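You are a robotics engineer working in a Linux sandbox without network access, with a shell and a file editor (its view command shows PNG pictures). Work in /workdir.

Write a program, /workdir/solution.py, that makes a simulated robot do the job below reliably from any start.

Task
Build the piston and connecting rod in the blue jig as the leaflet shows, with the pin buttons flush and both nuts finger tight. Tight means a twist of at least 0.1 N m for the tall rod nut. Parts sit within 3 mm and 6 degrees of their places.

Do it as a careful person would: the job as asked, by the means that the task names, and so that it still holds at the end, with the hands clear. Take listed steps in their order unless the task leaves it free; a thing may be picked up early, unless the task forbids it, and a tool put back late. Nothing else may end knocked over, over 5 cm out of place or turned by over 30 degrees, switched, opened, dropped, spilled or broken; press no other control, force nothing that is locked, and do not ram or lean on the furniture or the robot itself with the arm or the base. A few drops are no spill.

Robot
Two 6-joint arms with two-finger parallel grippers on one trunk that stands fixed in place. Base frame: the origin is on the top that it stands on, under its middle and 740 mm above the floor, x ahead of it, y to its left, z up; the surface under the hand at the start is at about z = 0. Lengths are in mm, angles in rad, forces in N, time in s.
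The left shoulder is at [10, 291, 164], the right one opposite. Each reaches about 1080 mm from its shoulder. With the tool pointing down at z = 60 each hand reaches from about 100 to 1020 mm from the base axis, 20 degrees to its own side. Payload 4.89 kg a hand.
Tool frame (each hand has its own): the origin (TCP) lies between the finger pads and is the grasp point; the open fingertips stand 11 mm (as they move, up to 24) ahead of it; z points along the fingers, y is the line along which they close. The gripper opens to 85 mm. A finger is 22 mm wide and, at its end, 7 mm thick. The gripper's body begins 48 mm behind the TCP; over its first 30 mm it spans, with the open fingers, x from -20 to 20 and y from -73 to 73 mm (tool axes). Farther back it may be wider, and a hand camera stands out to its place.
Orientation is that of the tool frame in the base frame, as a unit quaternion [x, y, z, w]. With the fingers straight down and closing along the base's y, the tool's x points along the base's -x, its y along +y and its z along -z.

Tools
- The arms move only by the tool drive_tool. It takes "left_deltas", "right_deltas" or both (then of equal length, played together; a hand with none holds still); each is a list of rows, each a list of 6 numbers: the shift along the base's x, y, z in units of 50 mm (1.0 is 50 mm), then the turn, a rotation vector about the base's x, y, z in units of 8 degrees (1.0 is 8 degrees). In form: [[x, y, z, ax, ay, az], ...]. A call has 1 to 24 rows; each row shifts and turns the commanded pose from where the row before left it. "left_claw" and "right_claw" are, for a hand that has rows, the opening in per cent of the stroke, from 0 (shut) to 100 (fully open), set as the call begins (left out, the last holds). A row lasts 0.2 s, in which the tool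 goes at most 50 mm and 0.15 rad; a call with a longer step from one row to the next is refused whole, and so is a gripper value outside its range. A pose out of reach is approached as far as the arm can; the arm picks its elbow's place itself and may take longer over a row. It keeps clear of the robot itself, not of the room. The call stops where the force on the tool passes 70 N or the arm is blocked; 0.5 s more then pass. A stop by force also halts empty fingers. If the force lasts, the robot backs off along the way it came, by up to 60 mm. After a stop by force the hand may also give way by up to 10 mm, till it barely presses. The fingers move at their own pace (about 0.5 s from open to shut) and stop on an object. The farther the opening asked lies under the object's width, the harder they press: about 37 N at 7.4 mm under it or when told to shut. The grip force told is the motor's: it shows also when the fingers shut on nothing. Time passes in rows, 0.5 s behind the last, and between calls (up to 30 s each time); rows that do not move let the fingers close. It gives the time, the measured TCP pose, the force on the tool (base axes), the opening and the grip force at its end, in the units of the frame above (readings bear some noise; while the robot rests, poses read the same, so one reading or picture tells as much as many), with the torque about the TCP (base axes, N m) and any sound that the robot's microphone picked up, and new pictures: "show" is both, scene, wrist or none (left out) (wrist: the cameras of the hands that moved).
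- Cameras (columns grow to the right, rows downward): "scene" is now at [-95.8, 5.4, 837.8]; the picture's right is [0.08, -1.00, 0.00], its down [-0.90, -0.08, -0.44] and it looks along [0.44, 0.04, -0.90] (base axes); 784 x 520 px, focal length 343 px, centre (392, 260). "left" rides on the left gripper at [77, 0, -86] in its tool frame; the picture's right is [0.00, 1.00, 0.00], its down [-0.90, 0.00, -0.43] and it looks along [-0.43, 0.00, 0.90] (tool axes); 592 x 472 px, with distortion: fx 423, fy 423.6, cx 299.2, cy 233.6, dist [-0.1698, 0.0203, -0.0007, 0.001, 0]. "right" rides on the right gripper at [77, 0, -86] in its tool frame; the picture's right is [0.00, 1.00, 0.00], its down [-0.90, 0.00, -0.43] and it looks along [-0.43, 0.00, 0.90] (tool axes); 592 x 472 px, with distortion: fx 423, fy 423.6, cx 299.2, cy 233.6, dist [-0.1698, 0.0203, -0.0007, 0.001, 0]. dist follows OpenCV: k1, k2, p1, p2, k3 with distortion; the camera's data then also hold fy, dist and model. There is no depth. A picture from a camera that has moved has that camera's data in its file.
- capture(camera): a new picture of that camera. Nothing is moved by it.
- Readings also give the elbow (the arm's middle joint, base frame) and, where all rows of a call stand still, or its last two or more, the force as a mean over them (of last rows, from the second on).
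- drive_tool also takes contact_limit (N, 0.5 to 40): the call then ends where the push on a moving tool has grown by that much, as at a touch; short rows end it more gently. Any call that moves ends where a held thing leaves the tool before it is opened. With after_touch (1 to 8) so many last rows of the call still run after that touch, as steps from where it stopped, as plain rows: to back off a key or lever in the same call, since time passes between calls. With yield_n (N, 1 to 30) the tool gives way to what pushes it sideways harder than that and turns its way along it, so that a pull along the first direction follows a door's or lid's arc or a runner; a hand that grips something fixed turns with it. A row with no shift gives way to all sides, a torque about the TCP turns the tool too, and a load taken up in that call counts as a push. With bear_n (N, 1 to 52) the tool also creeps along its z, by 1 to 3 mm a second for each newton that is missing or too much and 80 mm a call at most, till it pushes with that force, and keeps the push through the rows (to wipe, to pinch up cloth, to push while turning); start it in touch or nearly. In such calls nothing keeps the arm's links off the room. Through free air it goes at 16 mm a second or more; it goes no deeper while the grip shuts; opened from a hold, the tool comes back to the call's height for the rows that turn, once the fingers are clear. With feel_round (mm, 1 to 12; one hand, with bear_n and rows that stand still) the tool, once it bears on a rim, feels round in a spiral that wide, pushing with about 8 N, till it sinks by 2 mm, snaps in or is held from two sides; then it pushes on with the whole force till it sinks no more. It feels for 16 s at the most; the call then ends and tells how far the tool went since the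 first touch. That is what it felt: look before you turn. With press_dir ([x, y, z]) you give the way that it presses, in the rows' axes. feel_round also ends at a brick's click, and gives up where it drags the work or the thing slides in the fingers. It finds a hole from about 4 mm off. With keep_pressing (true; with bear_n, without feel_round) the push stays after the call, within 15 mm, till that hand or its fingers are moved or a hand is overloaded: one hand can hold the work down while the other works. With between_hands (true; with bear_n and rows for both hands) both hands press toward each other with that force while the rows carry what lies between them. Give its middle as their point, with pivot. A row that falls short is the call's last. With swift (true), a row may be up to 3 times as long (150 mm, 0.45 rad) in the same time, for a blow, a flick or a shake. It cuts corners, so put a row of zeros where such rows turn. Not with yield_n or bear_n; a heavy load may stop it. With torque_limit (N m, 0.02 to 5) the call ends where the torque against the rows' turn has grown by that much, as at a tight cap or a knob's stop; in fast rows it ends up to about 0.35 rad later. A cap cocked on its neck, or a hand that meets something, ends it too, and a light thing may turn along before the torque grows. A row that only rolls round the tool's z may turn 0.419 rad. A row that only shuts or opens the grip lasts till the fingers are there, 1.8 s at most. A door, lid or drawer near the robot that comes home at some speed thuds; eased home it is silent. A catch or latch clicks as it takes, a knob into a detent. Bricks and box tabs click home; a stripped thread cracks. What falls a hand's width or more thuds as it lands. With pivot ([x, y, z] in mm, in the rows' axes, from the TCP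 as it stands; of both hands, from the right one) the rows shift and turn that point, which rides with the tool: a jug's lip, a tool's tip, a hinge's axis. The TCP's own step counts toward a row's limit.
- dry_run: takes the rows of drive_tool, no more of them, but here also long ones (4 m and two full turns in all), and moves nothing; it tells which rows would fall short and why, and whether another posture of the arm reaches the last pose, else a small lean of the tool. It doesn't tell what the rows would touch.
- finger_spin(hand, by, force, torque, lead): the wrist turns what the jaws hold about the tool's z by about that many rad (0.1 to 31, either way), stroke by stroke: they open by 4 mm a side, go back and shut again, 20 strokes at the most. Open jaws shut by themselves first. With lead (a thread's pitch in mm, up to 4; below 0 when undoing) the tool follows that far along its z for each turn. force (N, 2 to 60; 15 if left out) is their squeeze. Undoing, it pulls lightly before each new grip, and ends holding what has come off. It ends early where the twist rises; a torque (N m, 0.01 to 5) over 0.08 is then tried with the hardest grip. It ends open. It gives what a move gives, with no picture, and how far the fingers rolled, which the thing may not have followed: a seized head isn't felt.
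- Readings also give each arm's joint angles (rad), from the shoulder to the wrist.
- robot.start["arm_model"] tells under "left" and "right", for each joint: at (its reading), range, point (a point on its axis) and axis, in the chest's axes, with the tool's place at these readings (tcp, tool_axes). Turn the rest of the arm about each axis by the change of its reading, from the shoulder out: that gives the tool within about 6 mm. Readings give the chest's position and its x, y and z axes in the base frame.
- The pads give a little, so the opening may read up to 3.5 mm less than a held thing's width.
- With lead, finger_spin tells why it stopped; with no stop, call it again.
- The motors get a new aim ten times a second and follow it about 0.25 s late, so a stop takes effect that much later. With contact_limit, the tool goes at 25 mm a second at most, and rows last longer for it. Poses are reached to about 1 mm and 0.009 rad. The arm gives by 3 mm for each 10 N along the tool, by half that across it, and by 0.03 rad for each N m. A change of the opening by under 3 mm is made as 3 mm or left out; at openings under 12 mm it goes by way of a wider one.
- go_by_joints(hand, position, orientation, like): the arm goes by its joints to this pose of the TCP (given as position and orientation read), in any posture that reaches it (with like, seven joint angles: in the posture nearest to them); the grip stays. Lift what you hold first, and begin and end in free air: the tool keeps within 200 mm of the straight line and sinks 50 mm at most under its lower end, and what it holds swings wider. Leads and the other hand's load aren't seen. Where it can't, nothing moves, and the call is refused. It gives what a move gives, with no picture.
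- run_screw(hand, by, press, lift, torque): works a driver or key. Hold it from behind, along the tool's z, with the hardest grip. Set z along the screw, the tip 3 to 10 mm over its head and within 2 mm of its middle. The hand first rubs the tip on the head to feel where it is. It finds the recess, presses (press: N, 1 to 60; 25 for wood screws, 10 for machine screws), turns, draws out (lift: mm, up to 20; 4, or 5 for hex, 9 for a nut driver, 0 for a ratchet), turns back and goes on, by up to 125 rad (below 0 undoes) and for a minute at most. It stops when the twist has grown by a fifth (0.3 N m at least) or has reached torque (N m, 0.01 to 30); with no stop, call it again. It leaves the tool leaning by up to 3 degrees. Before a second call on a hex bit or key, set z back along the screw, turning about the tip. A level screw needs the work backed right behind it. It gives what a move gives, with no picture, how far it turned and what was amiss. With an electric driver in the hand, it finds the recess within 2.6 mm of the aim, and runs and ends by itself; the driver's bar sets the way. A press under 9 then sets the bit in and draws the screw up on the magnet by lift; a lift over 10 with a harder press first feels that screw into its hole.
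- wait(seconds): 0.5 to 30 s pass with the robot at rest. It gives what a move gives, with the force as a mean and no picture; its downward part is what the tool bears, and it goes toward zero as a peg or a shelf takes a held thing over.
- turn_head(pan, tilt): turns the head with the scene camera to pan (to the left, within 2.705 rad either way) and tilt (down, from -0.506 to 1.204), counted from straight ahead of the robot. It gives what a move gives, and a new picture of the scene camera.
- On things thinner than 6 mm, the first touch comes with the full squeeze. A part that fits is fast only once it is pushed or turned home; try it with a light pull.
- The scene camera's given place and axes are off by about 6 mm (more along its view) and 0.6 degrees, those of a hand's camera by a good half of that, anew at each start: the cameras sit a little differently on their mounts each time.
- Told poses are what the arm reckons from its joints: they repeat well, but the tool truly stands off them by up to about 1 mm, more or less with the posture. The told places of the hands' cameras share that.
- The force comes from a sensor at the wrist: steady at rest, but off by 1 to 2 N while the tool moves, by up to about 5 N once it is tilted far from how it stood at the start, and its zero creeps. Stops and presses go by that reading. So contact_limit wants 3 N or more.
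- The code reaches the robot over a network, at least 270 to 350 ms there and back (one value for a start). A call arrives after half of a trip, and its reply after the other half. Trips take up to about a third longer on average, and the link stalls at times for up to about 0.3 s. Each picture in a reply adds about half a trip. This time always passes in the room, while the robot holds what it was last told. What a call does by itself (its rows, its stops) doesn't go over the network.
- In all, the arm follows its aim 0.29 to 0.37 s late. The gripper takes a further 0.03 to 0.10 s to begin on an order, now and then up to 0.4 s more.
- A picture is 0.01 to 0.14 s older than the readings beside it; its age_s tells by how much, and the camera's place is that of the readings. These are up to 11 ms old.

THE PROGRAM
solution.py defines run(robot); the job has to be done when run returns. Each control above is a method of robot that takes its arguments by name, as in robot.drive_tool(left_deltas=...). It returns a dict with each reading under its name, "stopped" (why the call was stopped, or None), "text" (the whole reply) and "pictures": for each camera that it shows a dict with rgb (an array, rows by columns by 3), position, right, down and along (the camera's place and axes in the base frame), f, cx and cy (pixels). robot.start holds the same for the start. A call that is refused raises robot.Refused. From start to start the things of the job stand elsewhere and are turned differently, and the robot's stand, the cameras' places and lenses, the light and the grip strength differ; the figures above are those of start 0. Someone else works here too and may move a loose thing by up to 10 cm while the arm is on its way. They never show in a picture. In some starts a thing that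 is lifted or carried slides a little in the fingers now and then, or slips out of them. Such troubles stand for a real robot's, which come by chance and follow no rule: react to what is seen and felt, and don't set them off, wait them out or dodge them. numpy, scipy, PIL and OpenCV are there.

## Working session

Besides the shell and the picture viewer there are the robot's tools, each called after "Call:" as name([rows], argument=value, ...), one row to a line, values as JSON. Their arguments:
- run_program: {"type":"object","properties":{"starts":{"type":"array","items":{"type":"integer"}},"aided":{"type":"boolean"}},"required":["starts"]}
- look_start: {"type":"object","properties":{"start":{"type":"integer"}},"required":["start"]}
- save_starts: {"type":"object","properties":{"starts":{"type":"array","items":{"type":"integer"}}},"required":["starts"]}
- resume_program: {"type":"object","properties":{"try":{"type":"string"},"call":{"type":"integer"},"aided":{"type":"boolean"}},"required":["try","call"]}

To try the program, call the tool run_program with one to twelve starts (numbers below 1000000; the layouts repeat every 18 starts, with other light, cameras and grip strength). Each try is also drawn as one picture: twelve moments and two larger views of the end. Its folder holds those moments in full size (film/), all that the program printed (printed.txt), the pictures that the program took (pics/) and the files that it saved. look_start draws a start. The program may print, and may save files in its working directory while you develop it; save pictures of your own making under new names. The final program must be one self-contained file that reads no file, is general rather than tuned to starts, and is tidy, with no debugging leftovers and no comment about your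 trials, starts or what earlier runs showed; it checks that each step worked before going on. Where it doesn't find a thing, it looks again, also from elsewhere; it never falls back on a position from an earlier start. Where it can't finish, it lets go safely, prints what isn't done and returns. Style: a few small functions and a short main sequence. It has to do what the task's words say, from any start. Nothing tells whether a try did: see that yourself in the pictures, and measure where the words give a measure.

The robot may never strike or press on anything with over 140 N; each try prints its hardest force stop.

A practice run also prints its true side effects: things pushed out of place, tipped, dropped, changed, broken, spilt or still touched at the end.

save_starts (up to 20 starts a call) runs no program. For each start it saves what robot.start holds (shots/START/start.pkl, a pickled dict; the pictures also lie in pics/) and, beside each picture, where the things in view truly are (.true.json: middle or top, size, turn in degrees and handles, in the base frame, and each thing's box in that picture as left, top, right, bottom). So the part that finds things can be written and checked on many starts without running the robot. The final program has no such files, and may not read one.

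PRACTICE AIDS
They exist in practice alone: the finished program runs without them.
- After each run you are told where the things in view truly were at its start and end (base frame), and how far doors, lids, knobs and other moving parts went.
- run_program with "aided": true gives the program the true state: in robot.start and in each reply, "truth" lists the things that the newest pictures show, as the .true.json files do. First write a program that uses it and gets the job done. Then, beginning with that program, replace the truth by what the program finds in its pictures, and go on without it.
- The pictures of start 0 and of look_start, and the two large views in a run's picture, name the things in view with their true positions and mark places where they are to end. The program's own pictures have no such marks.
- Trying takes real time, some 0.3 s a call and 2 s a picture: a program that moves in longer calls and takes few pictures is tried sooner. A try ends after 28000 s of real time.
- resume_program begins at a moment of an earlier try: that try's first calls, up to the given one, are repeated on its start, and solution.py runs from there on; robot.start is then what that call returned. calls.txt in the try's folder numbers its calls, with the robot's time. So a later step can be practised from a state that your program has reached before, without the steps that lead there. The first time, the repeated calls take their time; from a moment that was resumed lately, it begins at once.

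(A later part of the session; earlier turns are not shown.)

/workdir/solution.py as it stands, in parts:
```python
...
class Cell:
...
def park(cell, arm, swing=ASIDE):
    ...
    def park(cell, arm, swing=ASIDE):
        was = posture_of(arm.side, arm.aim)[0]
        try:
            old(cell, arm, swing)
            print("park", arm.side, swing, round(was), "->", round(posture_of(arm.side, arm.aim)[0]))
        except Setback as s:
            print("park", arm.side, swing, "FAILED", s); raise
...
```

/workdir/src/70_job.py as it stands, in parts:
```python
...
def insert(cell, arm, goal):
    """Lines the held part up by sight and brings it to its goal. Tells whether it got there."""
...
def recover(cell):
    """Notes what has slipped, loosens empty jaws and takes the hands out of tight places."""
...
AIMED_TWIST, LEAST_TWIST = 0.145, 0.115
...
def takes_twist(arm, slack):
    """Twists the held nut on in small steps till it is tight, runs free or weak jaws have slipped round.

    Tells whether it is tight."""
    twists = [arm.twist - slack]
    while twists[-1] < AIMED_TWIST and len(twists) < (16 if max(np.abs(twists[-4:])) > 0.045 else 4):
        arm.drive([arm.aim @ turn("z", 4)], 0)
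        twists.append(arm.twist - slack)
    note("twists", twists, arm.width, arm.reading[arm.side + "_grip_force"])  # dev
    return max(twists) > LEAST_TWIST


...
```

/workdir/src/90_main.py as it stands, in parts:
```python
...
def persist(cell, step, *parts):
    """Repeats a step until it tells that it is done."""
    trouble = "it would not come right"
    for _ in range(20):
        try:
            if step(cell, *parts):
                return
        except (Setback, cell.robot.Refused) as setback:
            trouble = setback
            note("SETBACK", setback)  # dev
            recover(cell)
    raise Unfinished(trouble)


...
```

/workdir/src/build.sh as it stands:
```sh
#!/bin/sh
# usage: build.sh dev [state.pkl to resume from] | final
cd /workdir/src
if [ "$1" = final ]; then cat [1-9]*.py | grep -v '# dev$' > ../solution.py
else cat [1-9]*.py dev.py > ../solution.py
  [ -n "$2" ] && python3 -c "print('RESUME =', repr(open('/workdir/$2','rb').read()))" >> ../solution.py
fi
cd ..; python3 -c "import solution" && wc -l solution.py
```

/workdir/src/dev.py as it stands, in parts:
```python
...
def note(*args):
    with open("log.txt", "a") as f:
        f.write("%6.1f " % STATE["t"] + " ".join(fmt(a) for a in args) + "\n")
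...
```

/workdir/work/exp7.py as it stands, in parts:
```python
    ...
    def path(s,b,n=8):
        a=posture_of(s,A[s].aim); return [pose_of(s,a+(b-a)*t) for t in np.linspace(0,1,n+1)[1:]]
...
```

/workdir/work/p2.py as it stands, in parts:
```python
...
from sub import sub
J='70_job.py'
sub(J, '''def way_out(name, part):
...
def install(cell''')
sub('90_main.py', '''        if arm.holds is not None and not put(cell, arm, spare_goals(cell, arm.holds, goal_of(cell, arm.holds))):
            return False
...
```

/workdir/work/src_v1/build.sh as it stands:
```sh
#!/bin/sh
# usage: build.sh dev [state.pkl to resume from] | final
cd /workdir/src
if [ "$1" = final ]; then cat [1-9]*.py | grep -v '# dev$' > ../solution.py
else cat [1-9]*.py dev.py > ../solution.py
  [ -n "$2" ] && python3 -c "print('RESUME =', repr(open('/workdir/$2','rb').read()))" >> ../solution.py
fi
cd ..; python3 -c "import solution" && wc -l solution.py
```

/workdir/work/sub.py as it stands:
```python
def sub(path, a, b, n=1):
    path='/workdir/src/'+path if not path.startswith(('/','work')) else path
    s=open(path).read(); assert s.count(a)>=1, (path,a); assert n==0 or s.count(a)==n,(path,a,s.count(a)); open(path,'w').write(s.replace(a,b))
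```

```bash
cd /workdir; python3 - <<'E'
import sys; sys.path.insert(0,'work')
from sub import sub
sub('90_main.py', '''    """Repeats a step until it tells that it is done."""
''', '''    """Repeats a step until it tells that it is done. Where a trouble comes again, it goes on from parked arms."""
''')
sub('90_main.py', '''            trouble = setback
            note("SETBACK", setback)  # dev
            recover(cell)
''', '''            print(f"Trying again, as {setback}.")
            note("SETBACK", setback)  # dev
            recover(cell)
            for arm in cell.arms if str(setback) == trouble else ():
                with suppress(Setback):
                    park(cell, arm)
            trouble = str(setback)
''')
sub('70_job.py', '''    return max(twists) > LEAST_TWIST
''', '''    tight = max(twists) > LEAST_TWIST
    if tight:
        print(f"The nut took a twist of {max(twists):.2f} N m.")
    return tight
''')
E
src/build.sh dev; export OMP_NUM_THREADS=1 OPENBLAS_NUM_THREADS=1; (timeout 200 python3 work/mc.py whole 14 2>&1 | cut -c1-600) & (timeout 200 python3 work/mc.py whole 15 2>&1 | cut -c1-600) ; wait
src/build.sh final; awk 'length>120' solution.py; grep -n "note(\|# dev\|watch(\|keep(\|dropped(\|disturbed\|resumed\|checkpoint\|open(" solution.py; diff work/final_v12.py solution.py; cp solution.py work/final_v13.py; rm -rf work/src_v13; cp -r src work/src_v13
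```

```text
2337 solution.py
Trying again, as the cap could not be brought to its seat.
Trying again, as the cap could not be brought to its seat.
14 cpu 54 sim 638 rod:l c0 t0/0 1but:l c8 t29/15 2but:r c8 t29/15 cap:r c20 t15/21 cap:r c24 t45/30 cap:l c0 t0/0 1nut:r c17 t0/0 2nut:l c17 t0/0 SQ:l [270.9 29.4 155.0 | -180.0 0.0 0.0]
Trying again, as the second nut could not be brought to its seat.
Trying again, as the second nut could not be brought to its seat.
Trying again, as the second nut could not be brought to its seat.
15 cpu 162 sim 649 rod:l c0 t0/0 1but:l c8 t29/15 2but:r c8 t29/15 cap:r c0 t2/0 1nut:r c87 t15/15 2nut:r c57 t8/8 2nut:r c57 t7/7 2nut:r c57 t53/23 2nut:r c17 t0/0 SQ:r [274.6 -22.1 155.0 | -180.0 0.7 -0.0]
2191 solution.py
1102c1102,1107
<         park(cell, cell.other(arm), swing)
---
>         try:
>             park(cell, cell.other(arm), swing)
>         except Setback:  # It may be this arm that stands in the other's way.
>             park(cell, arm)
>             park(cell, cell.other(arm), swing)
>             return travel(cell, arm, goal, opening, then)
2092c2097,2100
<     return max(twists) > LEAST_TWIST
---
>     tight = max(twists) > LEAST_TWIST
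>     if tight:
>         print(f"The nut took a twist of {max(twists):.2f} N m.")
>     return tight
2143c2151
<     """Repeats a step until it tells that it is done."""
---
>     """Repeats a step until it tells that it is done. Where a trouble comes again, it goes on from parked arms."""
2150c2158
<             trouble = setback
---
>             print(f"Trying again, as {setback}.")
2151a2160,2163
>             for arm in cell.arms if str(setback) == trouble else ():
>                 with suppress(Setback):
>                     park(cell, arm)
>             trouble = str(setback)
```

Call:
run_program(starts=[229,230,231,232,233,234,235,236,237,238,239,240])

```text
start 229: the program ran to its end; ended at 1431 s after 678 calls; force stops 0; side effects: none; picture: runs/040_start229/film.png
truly, at the start (base frame, mm): new piston middle [408.0, 177.0, 24.0], turned 22.0 degrees; connecting rod middle [256.0, 237.0, 80.0], turned -96.0 degrees; gudgeon pin middle [276.0, 383.0, 38.0], turned -85.0 degrees; bearing shell middle [316.0, -160.0, 32.0], turned -93.0 degrees; crankpin gauge middle [320.0, -100.0, 44.0], turned -93.0 degrees; bearing shell middle [313.0, -214.0, 24.0], turned -93.0 degrees; rod cap middle [257.0, -287.0, 18.0], turned 82.0 degrees; tall rod nut middle [183.0, 154.0, 8.0], turned 3.0 degrees; tall rod nut middle [297.0, 153.0, 8.0], turned 95.0 degrees; leaflet middle [607.0, 33.0, 133.0], turned -77.0 degrees; bearing board middle [272.0, -152.0, 24.0], turned -93.0 degrees
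truly, at the end (base frame, mm): new piston middle [272.0, 79.0, 60.0], turned 90.0 degrees; connecting rod middle [272.0, 80.0, 117.0], turned -91.0 degrees; pin button middle [272.0, 98.0, 63.0], turned 180.0 degrees; bearing shell middle [271.0, 80.0, 162.0], turned -90.0 degrees; rod cap middle [273.0, 80.0, 169.0], turned 90.0 degrees; tall rod nut middle [244.0, 80.0, 178.0], turned -16.0 degrees; tall rod nut middle [301.0, 80.0, 178.0], turned -26.0 degrees
Trying again, as the fingers missed the first nut.
The nut took a twist of 0.19 N m.
The nut took a twist of 0.32 N m.

start 230: the program ran to its end; ended at 1617 s after 737 calls; force stops 0; side effects: none; picture: runs/040_start230/film.png
truly, at the start (base frame, mm): new piston middle [435.0, -42.0, 24.0], turned 61.0 degrees; connecting rod middle [450.0, 190.0, 80.0], turned -83.0 degrees; gudgeon pin middle [208.0, 202.0, 38.0], turned -88.0 degrees; bearing shell middle [285.0, -212.0, 32.0], turned -67.0 degrees; crankpin gauge middle [262.0, -156.0, 44.0], turned -67.0 degrees; bearing shell middle [306.0, -262.0, 24.0], turned -67.0 degrees; rod cap middle [273.0, -357.0, 10.0], turned -46.0 degrees; tall rod nut middle [192.0, -278.0, 20.0], turned 19.0 degrees; tall rod nut middle [417.0, -192.0, 8.0], turned -168.0 degrees; leaflet middle [629.0, 39.0, 133.0], turned -87.0 degrees; rod rack middle [450.0, 190.0, 51.0], turned -83.0 degrees
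truly, at the end (base frame, mm): new piston middle [272.0, 30.0, 60.0], turned 90.0 degrees; connecting rod middle [272.0, 30.0, 117.0], turned -90.0 degrees; pin button middle [272.0, 50.0, 63.0], turned 180.0 degrees; bearing shell middle [273.0, 31.0, 162.0], turned -90.0 degrees; rod cap middle [272.0, 30.0, 169.0], turned -90.0 degrees; tall rod nut middle [300.0, 30.0, 178.0], turned 47.0 degrees; tall rod nut middle [243.0, 30.0, 178.0], turned 168.0 degrees
Trying again, as the piston lies too tightly for this grasp.
Trying again, as the left arm did not get there (stopped in row 4 (left hand): the held thing left the tool; the commanded pose is now the measured o).
Trying again, as the second button could not be brought to its seat.
Trying again, as the cap could not be brought to its seat.
Trying again, as the cap could not be brought to its seat.
Trying again, as the cap is not where it was.
The nut took a twist of 0.15 N m.
The nut took a twist of 0.15 N m.

start 231: the program ran to its end; ended at 1506 s after 684 calls; force stops 0; side effects: none; picture: runs/040_start231/film.png
truly, at the start (base frame, mm): new piston middle [397.0, 239.0, 24.0], turned -176.0 degrees; connecting rod middle [307.0, 136.0, 80.0], turned -104.0 degrees; gudgeon pin middle [255.0, 293.0, 38.0], turned -64.0 degrees; bearing shell middle [315.0, -261.0, 32.0], turned -76.0 degrees; crankpin gauge middle [300.0, -203.0, 44.0], turned -76.0 degrees; bearing shell middle [329.0, -314.0, 24.0], turned -76.0 degrees; rod cap middle [453.0, -276.0, 18.0], turned 152.0 degrees; tall rod nut middle [185.0, 21.0, 7.0], turned -85.0 degrees; leaflet middle [586.0, 50.0, 133.0], turned -87.0 degrees; rod rack middle [307.0, 136.0, 51.0], turned -104.0 degrees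; bearing board middle [270.0, -267.0, 24.0], turned -76.0 degrees; pin board middle [280.0, 305.0, 24.0], turned -64.0 degrees
truly, at the end (base frame, mm): new piston middle [272.0, -21.0, 60.0], turned -88.0 degrees; connecting rod middle [272.0, -20.0, 117.0], turned -90.0 degrees; pin button middle [272.0, -3.0, 63.0], turned -177.0 degrees; rod cap middle [272.0, -20.0, 169.0], turned 90.0 degrees; tall rod nut middle [244.0, -20.0, 178.0], turned -96.0 degrees; tall rod nut middle [301.0, -20.0, 178.0], turned -84.0 degrees
The nut took a twist of 0.18 N m.
Trying again, as the second nut could not be brought to its seat.
Trying again, as the second nut could not be brought to its seat.
Trying again, as the second nut is not where it was.
The nut took a twist of 0.32 N m.

start 232: the program ran to its end; ended at 1417 s after 632 calls; force stops 0; side effects: none; picture: runs/040_start232/film.png
truly, at the start (base frame, mm): new piston middle [476.0, -17.0, 24.0], turned -153.0 degrees; connecting rod middle [335.0, 154.0, 80.0], turned -118.0 degrees; gudgeon pin middle [259.0, 323.0, 38.0], turned -80.0 degrees; pin button middle [318.0, 325.0, 38.0], turned 100.0 degrees; bearing shell middle [382.0, -218.0, 32.0], turned -82.0 degrees; crankpin gauge middle [374.0, -159.0, 44.0], turned -82.0 degrees; bearing shell middle [390.0, -273.0, 24.0], turned -82.0 degrees; rod cap middle [169.0, -312.0, 18.0], turned 33.0 degrees; tall rod nut middle [317.0, -363.0, 8.0], turned -91.0 degrees; tall rod nut middle [210.0, -52.0, 18.0], turned 83.0 degrees; rod rack middle [335.0, 154.0, 51.0], turned -118.0 degrees; leaflet middle [653.0, -38.0, 133.0], turned -91.0 degrees
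truly, at the end (base frame, mm): new piston middle [272.0, -20.0, 60.0], turned -90.0 degrees; connecting rod middle [272.0, -20.0, 117.0], turned -91.0 degrees; pin button middle [272.0, 0.0, 63.0], turned 0.0 degrees; bearing shell middle [271.0, -20.0, 162.0], turned -90.0 degrees; rod cap middle [273.0, -20.0, 169.0], turned 90.0 degrees; tall rod nut middle [301.0, -20.0, 178.0], turned -128.0 degrees; tall rod nut middle [244.0, -20.0, 178.0], turned 39.0 degrees
The nut took a twist of 0.20 N m.
The nut took a twist of 0.23 N m.

start 233: the program ran to its end; ended at 1174 s after 538 calls; force stops 0; side effects: none; picture: runs/040_start233/film.png
truly, at the start (base frame, mm): new piston middle [435.0, -16.0, 24.0], turned -131.0 degrees; connecting rod middle [359.0, 140.0, 80.0], turned -97.0 degrees; gudgeon pin middle [179.0, 306.0, 38.0], turned -110.0 degrees; bearing shell middle [381.0, -241.0, 32.0], turned -80.0 degrees; crankpin gauge middle [370.0, -182.0, 44.0], turned -80.0 degrees; bearing shell middle [391.0, -295.0, 24.0], turned -80.0 degrees; rod cap middle [475.0, -317.0, 18.0], turned 62.0 degrees; tall rod nut middle [312.0, -168.0, 20.0], turned 70.0 degrees; tall rod nut middle [280.0, -362.0, 8.0], turned -82.0 degrees; leaflet middle [640.0, 12.0, 133.0], turned -98.0 degrees; bearing board middle [336.0, -244.0, 24.0], turned -80.0 degrees; rod rack middle [359.0, 140.0, 51.0], turned -97.0 degrees
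truly, at the end (base frame, mm): new piston middle [272.0, -20.0, 60.0], turned -90.0 degrees; connecting rod middle [272.0, -20.0, 117.0], turned -90.0 degrees; pin button middle [272.0, -1.0, 63.0], turned -180.0 degrees; bearing shell middle [270.0, -19.0, 162.0], turned -90.0 degrees; rod cap middle [272.0, -19.0, 169.0], turned 90.0 degrees; tall rod nut middle [243.0, -20.0, 178.0], turned 53.0 degrees; tall rod nut middle [300.0, -20.0, 178.0], turned -12.0 degrees
The nut took a twist of 0.15 N m.
The nut took a twist of 0.16 N m.

start 234: the program ran to its end; ended at 1143 s after 527 calls; force stops 0; side effects: none; picture: runs/040_start234/film.png
truly, at the start (base frame, mm): new piston middle [457.0, 57.0, 24.0], turned 179.0 degrees; connecting rod middle [302.0, 165.0, 80.0], turned -77.0 degrees; gudgeon pin middle [264.0, 305.0, 38.0], turned -56.0 degrees; bearing shell middle [368.0, -220.0, 32.0], turned -89.0 degrees; crankpin gauge middle [367.0, -160.0, 44.0], turned -89.0 degrees; bearing shell middle [368.0, -275.0, 24.0], turned -89.0 degrees; rod cap middle [179.0, -273.0, 18.0], turned -70.0 degrees; tall rod nut middle [254.0, -370.0, 8.0], turned 149.0 degrees; tall rod nut middle [442.0, -282.0, 8.0], turned 23.0 degrees; leaflet middle [642.0, 20.0, 133.0], turned -90.0 degrees; rod rack middle [302.0, 165.0, 51.0], turned -77.0 degrees
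truly, at the end (base frame, mm): new piston middle [272.0, -20.0, 60.0], turned 91.0 degrees; connecting rod middle [272.0, -20.0, 117.0], turned -91.0 degrees; pin button middle [272.0, -1.0, 63.0], turned -179.0 degrees; bearing shell middle [273.0, -20.0, 162.0], turned -90.0 degrees; rod cap middle [272.0, -20.0, 169.0], turned -90.0 degrees; tall rod nut middle [244.0, -20.0, 178.0], turned 108.0 degrees; tall rod nut middle [301.0, -20.0, 178.0], turned -15.0 degrees
The nut took a twist of 0.17 N m.
The nut took a twist of 0.18 N m.

start 235: the program ran to its end; ended at 2048 s after 1042 calls; force stops 0; side effects: none; picture: runs/040_start235/film.png
truly, at the start (base frame, mm): new piston middle [286.0, -147.0, 24.0], turned 133.0 degrees; connecting rod middle [21.0, -158.0, 80.0], turned 87.0 degrees; gudgeon pin middle [205.0, -339.0, 38.0], turned 75.0 degrees; bearing shell middle [197.0, 229.0, 32.0], turned 61.0 degrees; crankpin gauge middle [168.0, 176.0, 44.0], turned 61.0 degrees; bearing shell middle [223.0, 277.0, 24.0], turned 61.0 degrees; rod cap middle [312.0, 190.0, 30.0], turned 161.0 degrees; bearing board middle [234.0, 203.0, 24.0], turned 61.0 degrees
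truly, at the end (base frame, mm): new piston middle [178.0, -29.0, 60.0], turned 90.0 degrees; connecting rod middle [178.0, -30.0, 117.0], turned 89.0 degrees; pin button middle [178.0, -11.0, 63.0], turned 0.0 degrees; rod cap middle [179.0, -30.0, 169.0], turned 89.0 degrees; tall rod nut middle [150.0, -30.0, 178.0], turned 105.0 degrees; tall rod nut middle [207.0, -30.0, 178.0], turned -76.0 degrees
Trying again, as the first button cannot be taken.
Trying again, as there is nowhere to put the first button.
Trying again, as the first button could not be brought to its seat.
The nut took a twist of 0.19 N m.
Trying again, as the second nut is not where it was.
Trying again, as the second nut is not where it was.
Trying again, as the second nut could not be brought to its seat.
Trying again, as the second nut could not be brought to its seat.
Trying again, as the second nut could not be brought to its seat.
The nut took a twist of 0.18 N m.

start 236: the program ran to its end; ended at 1227 s after 554 calls; force stops 0; side effects: none; picture: runs/040_start236/film.png
truly, at the start (base frame, mm): new piston middle [304.0, -27.0, 24.0], turned -26.0 degrees; connecting rod middle [163.0, -109.0, 80.0], turned 79.0 degrees; gudgeon pin middle [290.0, -243.0, 38.0], turned 95.0 degrees; crankpin gauge middle [194.0, 266.0, 44.0], turned 77.0 degrees; rod cap middle [180.0, 187.0, 18.0], turned 173.0 degrees; tall rod nut middle [46.0, 80.0, 8.0], turned 29.0 degrees; tall rod nut middle [260.0, 265.0, 20.0], turned 40.0 degrees
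truly, at the end (base frame, mm): new piston middle [178.0, 70.0, 60.0], turned -89.0 degrees; connecting rod middle [178.0, 70.0, 117.0], turned 89.0 degrees; pin button middle [178.0, 88.0, 63.0], turned -180.0 degrees; bearing shell middle [177.0, 70.0, 162.0], turned 89.0 degrees; rod cap middle [177.0, 70.0, 169.0], turned 89.0 degrees; tall rod nut middle [206.0, 70.0, 178.0], turned -13.0 degrees; tall rod nut middle [149.0, 70.0, 178.0], turned -11.0 degrees
The nut took a twist of 0.16 N m.
The nut took a twist of 0.16 N m.

start 237: the program ran to its end; ended at 1827 s after 693 calls; force stops 0; side effects: none; picture: runs/040_start237/film.png
truly, at the start (base frame, mm): new piston middle [142.0, -119.0, 24.0], turned 124.0 degrees; connecting rod middle [263.0, 80.0, 80.0], turned -61.0 degrees; gudgeon pin middle [167.0, 249.0, 38.0], turned -72.0 degrees; bearing shell middle [347.0, -320.0, 32.0], turned -94.0 degrees; crankpin gauge middle [351.0, -260.0, 44.0], turned -94.0 degrees; bearing shell middle [344.0, -375.0, 24.0], turned -94.0 degrees; rod cap middle [418.0, -158.0, 18.0], turned 48.0 degrees; tall rod nut middle [417.0, -410.0, 8.0], turned -5.0 degrees; bearing board middle [303.0, -312.0, 24.0], turned -94.0 degrees; leaflet middle [648.0, -185.0, 133.0], turned -85.0 degrees; rod rack middle [263.0, 80.0, 51.0], turned -61.0 degrees
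truly, at the end (base frame, mm): new piston middle [272.0, -71.0, 60.0], turned 93.0 degrees; connecting rod middle [272.0, -70.0, 117.0], turned -90.0 degrees; gudgeon pin middle [430.0, 50.0, 7.0], turned 180.0 degrees; bearing shell middle [347.0, -320.0, 32.0], turned -94.0 degrees; crankpin gauge middle [351.0, -260.0, 44.0], turned -94.0 degrees; bearing shell middle [344.0, -375.0, 24.0], turned -94.0 degrees; rod cap middle [418.0, -158.0, 18.0], turned 48.0 degrees; tall rod nut middle [417.0, -410.0, 8.0], turned -5.0 degrees
Trying again, as the pin cannot be taken.
Trying again, as the pin cannot be taken.
Trying again, as the pin cannot be taken.
Trying again, as the pin cannot be taken.
Trying again, as the pin cannot be taken.
Trying again, as the pin cannot be taken.
Trying again, as the pin cannot be taken.
Trying again, as the pin cannot be taken.
Trying again, as the pin cannot be taken.
Trying again, as the pin cannot be taken.
Trying again, as the pin cannot be taken.
Trying again, as the pin cannot be taken.
Trying again, as the pin cannot be taken.
Trying again, as the pin cannot be taken.
Trying again, as the pin cannot be taken.
Trying again, as the pin cannot be taken.
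Trying again, as the pin cannot be taken.
Trying again, as the pin cannot be taken.
Trying again, as the pin cannot be taken.
Stopped, as the pin cannot be taken. Not done: pin, pin buttons, lower shell, gauge, upper shell, cap, first nut, second nut, centring the gauge, pressing the buttons flush.

start 238: the program ran to its end; ended at 1197 s after 580 calls; force stops 0; side effects: none; picture: runs/040_start238/film.png
truly, at the start (base frame, mm): new piston middle [383.0, -116.0, 24.0], turned -15.0 degrees; connecting rod middle [321.0, 81.0, 80.0], turned -118.0 degrees; gudgeon pin middle [253.0, 270.0, 38.0], turned -82.0 degrees; bearing shell middle [386.0, -299.0, 32.0], turned -76.0 degrees; crankpin gauge middle [372.0, -240.0, 44.0], turned -76.0 degrees; bearing shell middle [399.0, -352.0, 24.0], turned -76.0 degrees; rod cap middle [225.0, -123.0, 28.0], turned -124.0 degrees; tall rod nut middle [200.0, -199.0, 8.0], turned -103.0 degrees; tall rod nut middle [302.0, -123.0, 18.0], turned 97.0 degrees; leaflet middle [564.0, 27.0, 133.0], turned -90.0 degrees; rod rack middle [321.0, 81.0, 51.0], turned -118.0 degrees; bearing board middle [341.0, -304.0, 24.0], turned -76.0 degrees
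truly, at the end (base frame, mm): new piston middle [272.0, -70.0, 60.0], turned -90.0 degrees; connecting rod middle [272.0, -70.0, 117.0], turned -90.0 degrees; pin button middle [272.0, -51.0, 63.0], turned 0.0 degrees; rod cap middle [272.0, -69.0, 169.0], turned -89.0 degrees; tall rod nut middle [300.0, -70.0, 178.0], turned -132.0 degrees; tall rod nut middle [243.0, -70.0, 178.0], turned 35.0 degrees
The nut took a twist of 0.28 N m.
The nut took a twist of 0.15 N m.

start 239: the program ran to its end; ended at 1490 s after 705 calls; force stops 0; side effects: none; picture: runs/040_start239/film.png
truly, at the start (base frame, mm): new piston middle [54.0, 191.0, 24.0], turned -127.0 degrees; connecting rod middle [165.0, 136.0, 80.0], turned -84.0 degrees; gudgeon pin middle [191.0, 311.0, 38.0], turned -63.0 degrees; bearing shell middle [283.0, -280.0, 32.0], turned -85.0 degrees; crankpin gauge middle [277.0, -220.0, 44.0], turned -85.0 degrees; bearing shell middle [288.0, -335.0, 24.0], turned -85.0 degrees; rod cap middle [369.0, -367.0, 10.0], turned 58.0 degrees; tall rod nut middle [114.0, -99.0, 8.0], turned -126.0 degrees; tall rod nut middle [63.0, -286.0, 8.0], turned 90.0 degrees; leaflet middle [498.0, -55.0, 133.0], turned -105.0 degrees
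truly, at the end (base frame, mm): new piston middle [172.0, -20.0, 60.0], turned -90.0 degrees; connecting rod middle [172.0, -20.0, 117.0], turned -90.0 degrees; pin button middle [172.0, -1.0, 63.0], turned 180.0 degrees; bearing shell middle [173.0, -20.0, 162.0], turned -90.0 degrees; rod cap middle [172.0, -20.0, 169.0], turned 89.0 degrees; tall rod nut middle [200.0, -20.0, 178.0], turned -85.0 degrees; tall rod nut middle [143.0, -20.0, 178.0], turned 28.0 degrees
Trying again, as the first button could not be brought to its seat.
Trying again, as the second button could not be brought to its seat.
Trying again, as the cap could not be brought to its seat.
Trying again, as the cap could not be brought to its seat.
The nut took a twist of 0.37 N m.
The nut took a twist of 0.33 N m.

start 240: the program ran to its end; ended at 1324 s after 634 calls; force stops 0; side effects: none; picture: runs/040_start240/film.png
truly, at the start (base frame, mm): new piston middle [153.0, -171.0, 24.0], turned -35.0 degrees; connecting rod middle [225.0, 116.0, 80.0], turned -68.0 degrees; gudgeon pin middle [149.0, 248.0, 38.0], turned -63.0 degrees; bearing shell middle [357.0, -289.0, 32.0], turned -88.0 degrees; crankpin gauge middle [355.0, -229.0, 44.0], turned -88.0 degrees; bearing shell middle [359.0, -344.0, 24.0], turned -88.0 degrees; rod cap middle [194.0, -267.0, 18.0], turned 43.0 degrees; tall rod nut middle [428.0, -286.0, 8.0], turned 157.0 degrees; tall rod nut middle [408.0, -87.0, 8.0], turned 41.0 degrees; leaflet middle [574.0, 52.0, 133.0], turned -99.0 degrees
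truly, at the end (base frame, mm): new piston middle [272.0, -20.0, 60.0], turned -91.0 degrees; connecting rod middle [272.0, -20.0, 117.0], turned -91.0 degrees; pin button middle [272.0, -1.0, 63.0], turned -1.0 degrees; bearing shell middle [273.0, -20.0, 162.0], turned -90.0 degrees; rod cap middle [272.0, -20.0, 169.0], turned 89.0 degrees; tall rod nut middle [243.0, -20.0, 178.0], turned 170.0 degrees; tall rod nut middle [300.0, -20.0, 178.0], turned 44.0 degrees
Trying again, as the first button could not be brought to its seat.
The nut took a twist of 0.17 N m.
The nut took a twist of 0.17 N m.
```

```bash
cd /workdir; cmp solution.py work/final_v13.py && echo same; ls runs/040_start237 runs/040_start237/film; ls runs/040_start237/pics | wc -l; awk '$2>230 && $2<520 {printf "%s %s %s | ", $1,$2,substr($4,1,5)} ' runs/040_start237/calls.txt | fold -w 220
```

```text
same
runs/040_start237:
calls.txt
film
film.png
pics
printed.txt
solution.py

runs/040_start237/film:
00_0s.png
01_37s.png
02_80s.png
03_165s.png
04_230s.png
05_320s.png
06_498s.png
07_733s.png
08_1039s.png
09_1349s.png
10_1593s.png
11_1827s.png
250
107 230.2 drive | 108 231.6 drive | 109 233.4 drive | 110 234.1 dry_r | 111 235.9 drive | 112 241.9 drive | 113 243.9 drive | 114 244.3 captu | 115 245.9 drive | 116 249.0 drive | 117 250.3 drive | 118 252.4 drive | 119 
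253.6 drive | 120 255.5 drive | 121 256.8 drive | 122 258.7 drive | 123 260.0 drive | 124 262.0 drive | 125 263.2 drive | 126 265.2 drive | 127 266.4 drive | 128 268.4 drive | 129 269.6 drive | 130 272.1 drive | 131 273.
3 drive | 132 275.5 drive | 133 276.7 drive | 134 278.9 drive | 135 280.1 drive | 136 282.5 drive | 137 283.7 drive | 138 285.3 drive | 139 285.7 captu | 140 287.4 drive | 141 288.7 drive | 142 289.9 drive | 143 292.9 dr
ive | 144 294.1 drive | 145 296.1 drive | 146 297.4 drive | 147 299.4 drive | 148 300.8 drive | 149 302.7 drive | 150 303.9 drive | 151 306.0 drive | 152 307.2 drive | 153 309.2 drive | 154 310.5 drive | 155 312.6 drive 
| 156 313.8 drive | 157 316.3 drive | 158 317.6 drive | 159 319.6 drive | 160 320.8 drive | 161 323.2 drive | 162 324.3 drive | 163 326.8 drive | 164 328.0 drive | 165 329.4 drive | 166 334.0 dry_r | 167 335.7 drive | 16
8 339.9 drive | 169 343.3 drive | 170 344.7 drive | 171 347.3 drive | 172 347.8 dry_r | 173 349.0 drive | 174 350.7 drive | 175 353.4 drive | 176 353.8 captu | 177 355.2 dry_r | 178 358.3 drive | 179 358.7 captu | 180 35
9.4 dry_r | 181 360.6 drive | 182 365.2 drive | 183 365.7 captu | 184 371.4 dry_r | 185 376.0 drive | 186 376.5 captu | 187 377.1 dry_r | 188 381.8 drive | 189 382.2 captu | 190 389.7 dry_r | 191 390.2 dry_r | 192 390.6 
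dry_r | 193 391.0 dry_r | 194 421.4 dry_r | 195 421.8 dry_r | 196 422.2 dry_r | 197 422.7 dry_r | 198 423.1 dry_r | 199 423.5 dry_r | 200 424.0 dry_r | 201 426.5 drive | 202 426.9 captu | 203 428.5 dry_r | 204 433.9 driv
e | 205 434.3 captu | 206 435.0 dry_r | 207 436.2 drive | 208 440.9 drive | 209 441.3 captu | 210 447.2 dry_r | 211 451.8 drive | 212 452.3 captu | 213 453.0 dry_r | 214 457.7 drive | 215 458.1 captu | 216 466.0 dry_r | 
217 466.4 dry_r | 218 466.8 dry_r | 219 467.2 dry_r | 220 497.6 dry_r | 221 498.2 dry_r | 222 498.6 dry_r | 223 499.0 dry_r | 224 499.5 dry_r | 225 499.9 dry_r | 226 504.2 drive | 227 504.7 dry_r | 228 508.5 drive | 229 
508.9 captu | 230 510.3 dry_r | 231 513.0 drive | 232 513.4 captu | 233 514.1 dry_r | 234 515.3 drive | 235 519.9 drive | 
```

View /workdir/runs/040_start237/film.png

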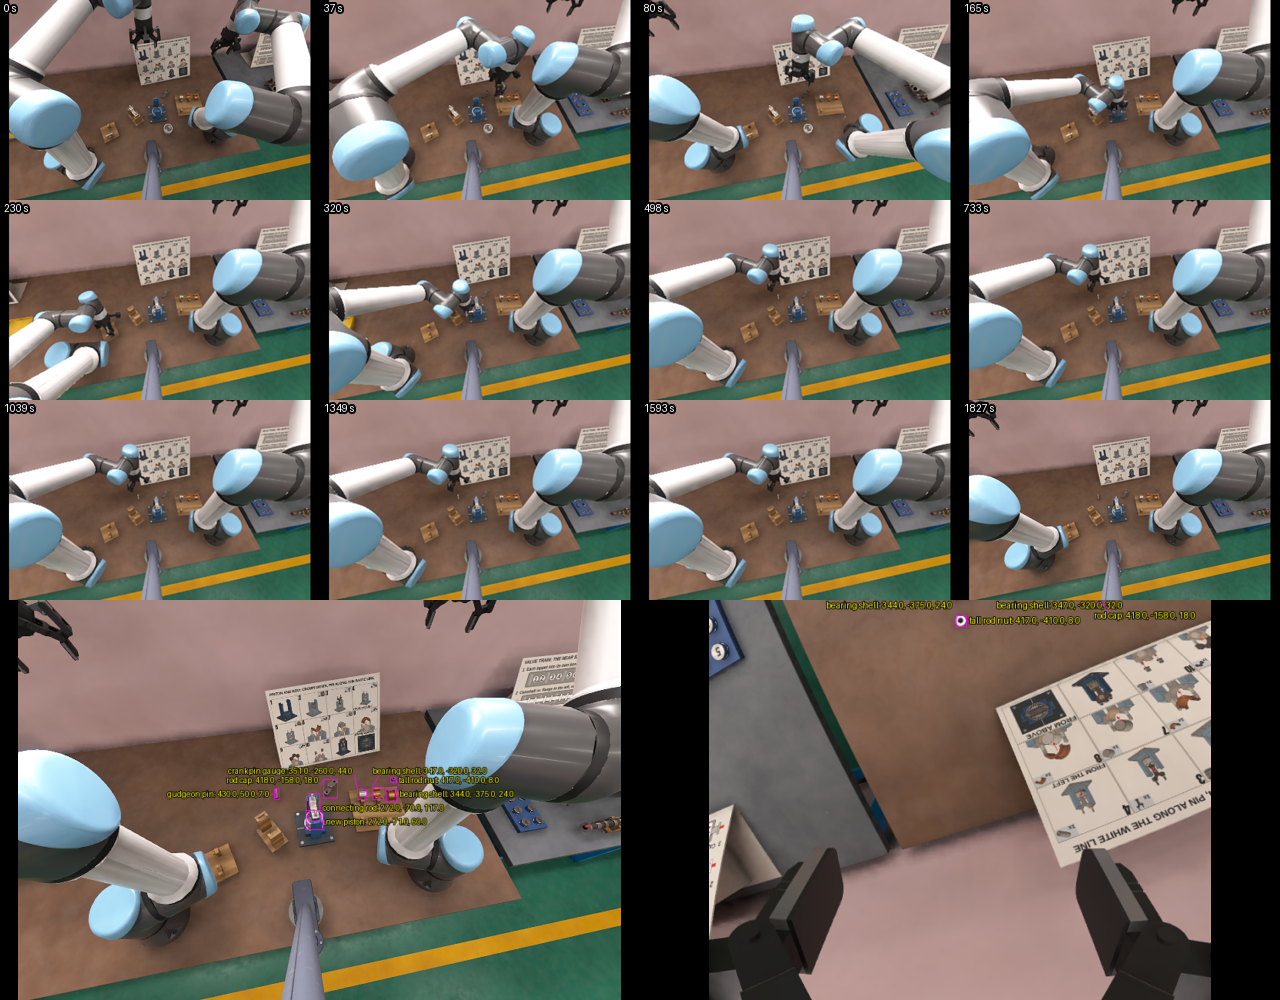

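```bash
cd /workdir; ls runs/040_start237/pics | sed -n '50,84p' | tr '\n' ' '; python3 - <<'E'
import glob
from PIL import Image, ImageDraw
starts=[s for s in range(229,241) if s!=237]
W,H=222,177
sheet=Image.new('RGB',(W*6,H*6),'white')
for i,s in enumerate(starts):
    pics=sorted(glob.glob(f'runs/040_start{s}/pics/*.png'))[-3:]
    for j,p in enumerate(pics):
        im=Image.open(p).convert('RGB').crop((111,100,481,395)).resize((W,H),Image.LANCZOS)
        ImageDraw.Draw(im).text((2,2),str(s),fill='yellow')
        sheet.paste(im,((i%2*3+j)*W,i//2*H))
sheet.save('work/end040.png')
pics=sorted(glob.glob('runs/040_start237/pics/*.png'))
import re
sel=[p for p in pics if 100<=int(re.findall(r'(\d+)_',p.split('/')[-1])[0])<=190] or pics[26:35]
print(len(pics),[p.split('/')[-1] for p in sel])
sheet=Image.new('RGB',(444*3,354*3),'white')
for i,p in enumerate(sel[:9]):
    im=Image.open(p).convert('RGB').resize((444,354),Image.LANCZOS); ImageDraw.Draw(im).text((2,2),p.split('/')[-1],fill='yellow'); sheet.paste(im,(i%3*444,i//3*354))
sheet.save('work/pin237.png')
E
```

```text
122_left.png 128_left.json 128_left.png 141_left.json 141_left.png 168_left.json 168_left.png 209_left.json 209_left.png 213_left.json 213_left.png 217_left.json 217_left.png 220_left.json 220_left.png 224_left.json 224_left.png 238_left.json 238_left.png 241_left.json 241_left.png 245_left.json 245_left.png 249_left.json 249_left.png 252_left.json 252_left.png 267_left.json 267_left.png 270_left.json 270_left.png 274_left.json 274_left.png 278_left.json 278_left.png 125 ['103_left.png', '113_left.png', '122_left.png', '128_left.png', '141_left.png', '168_left.png']
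```

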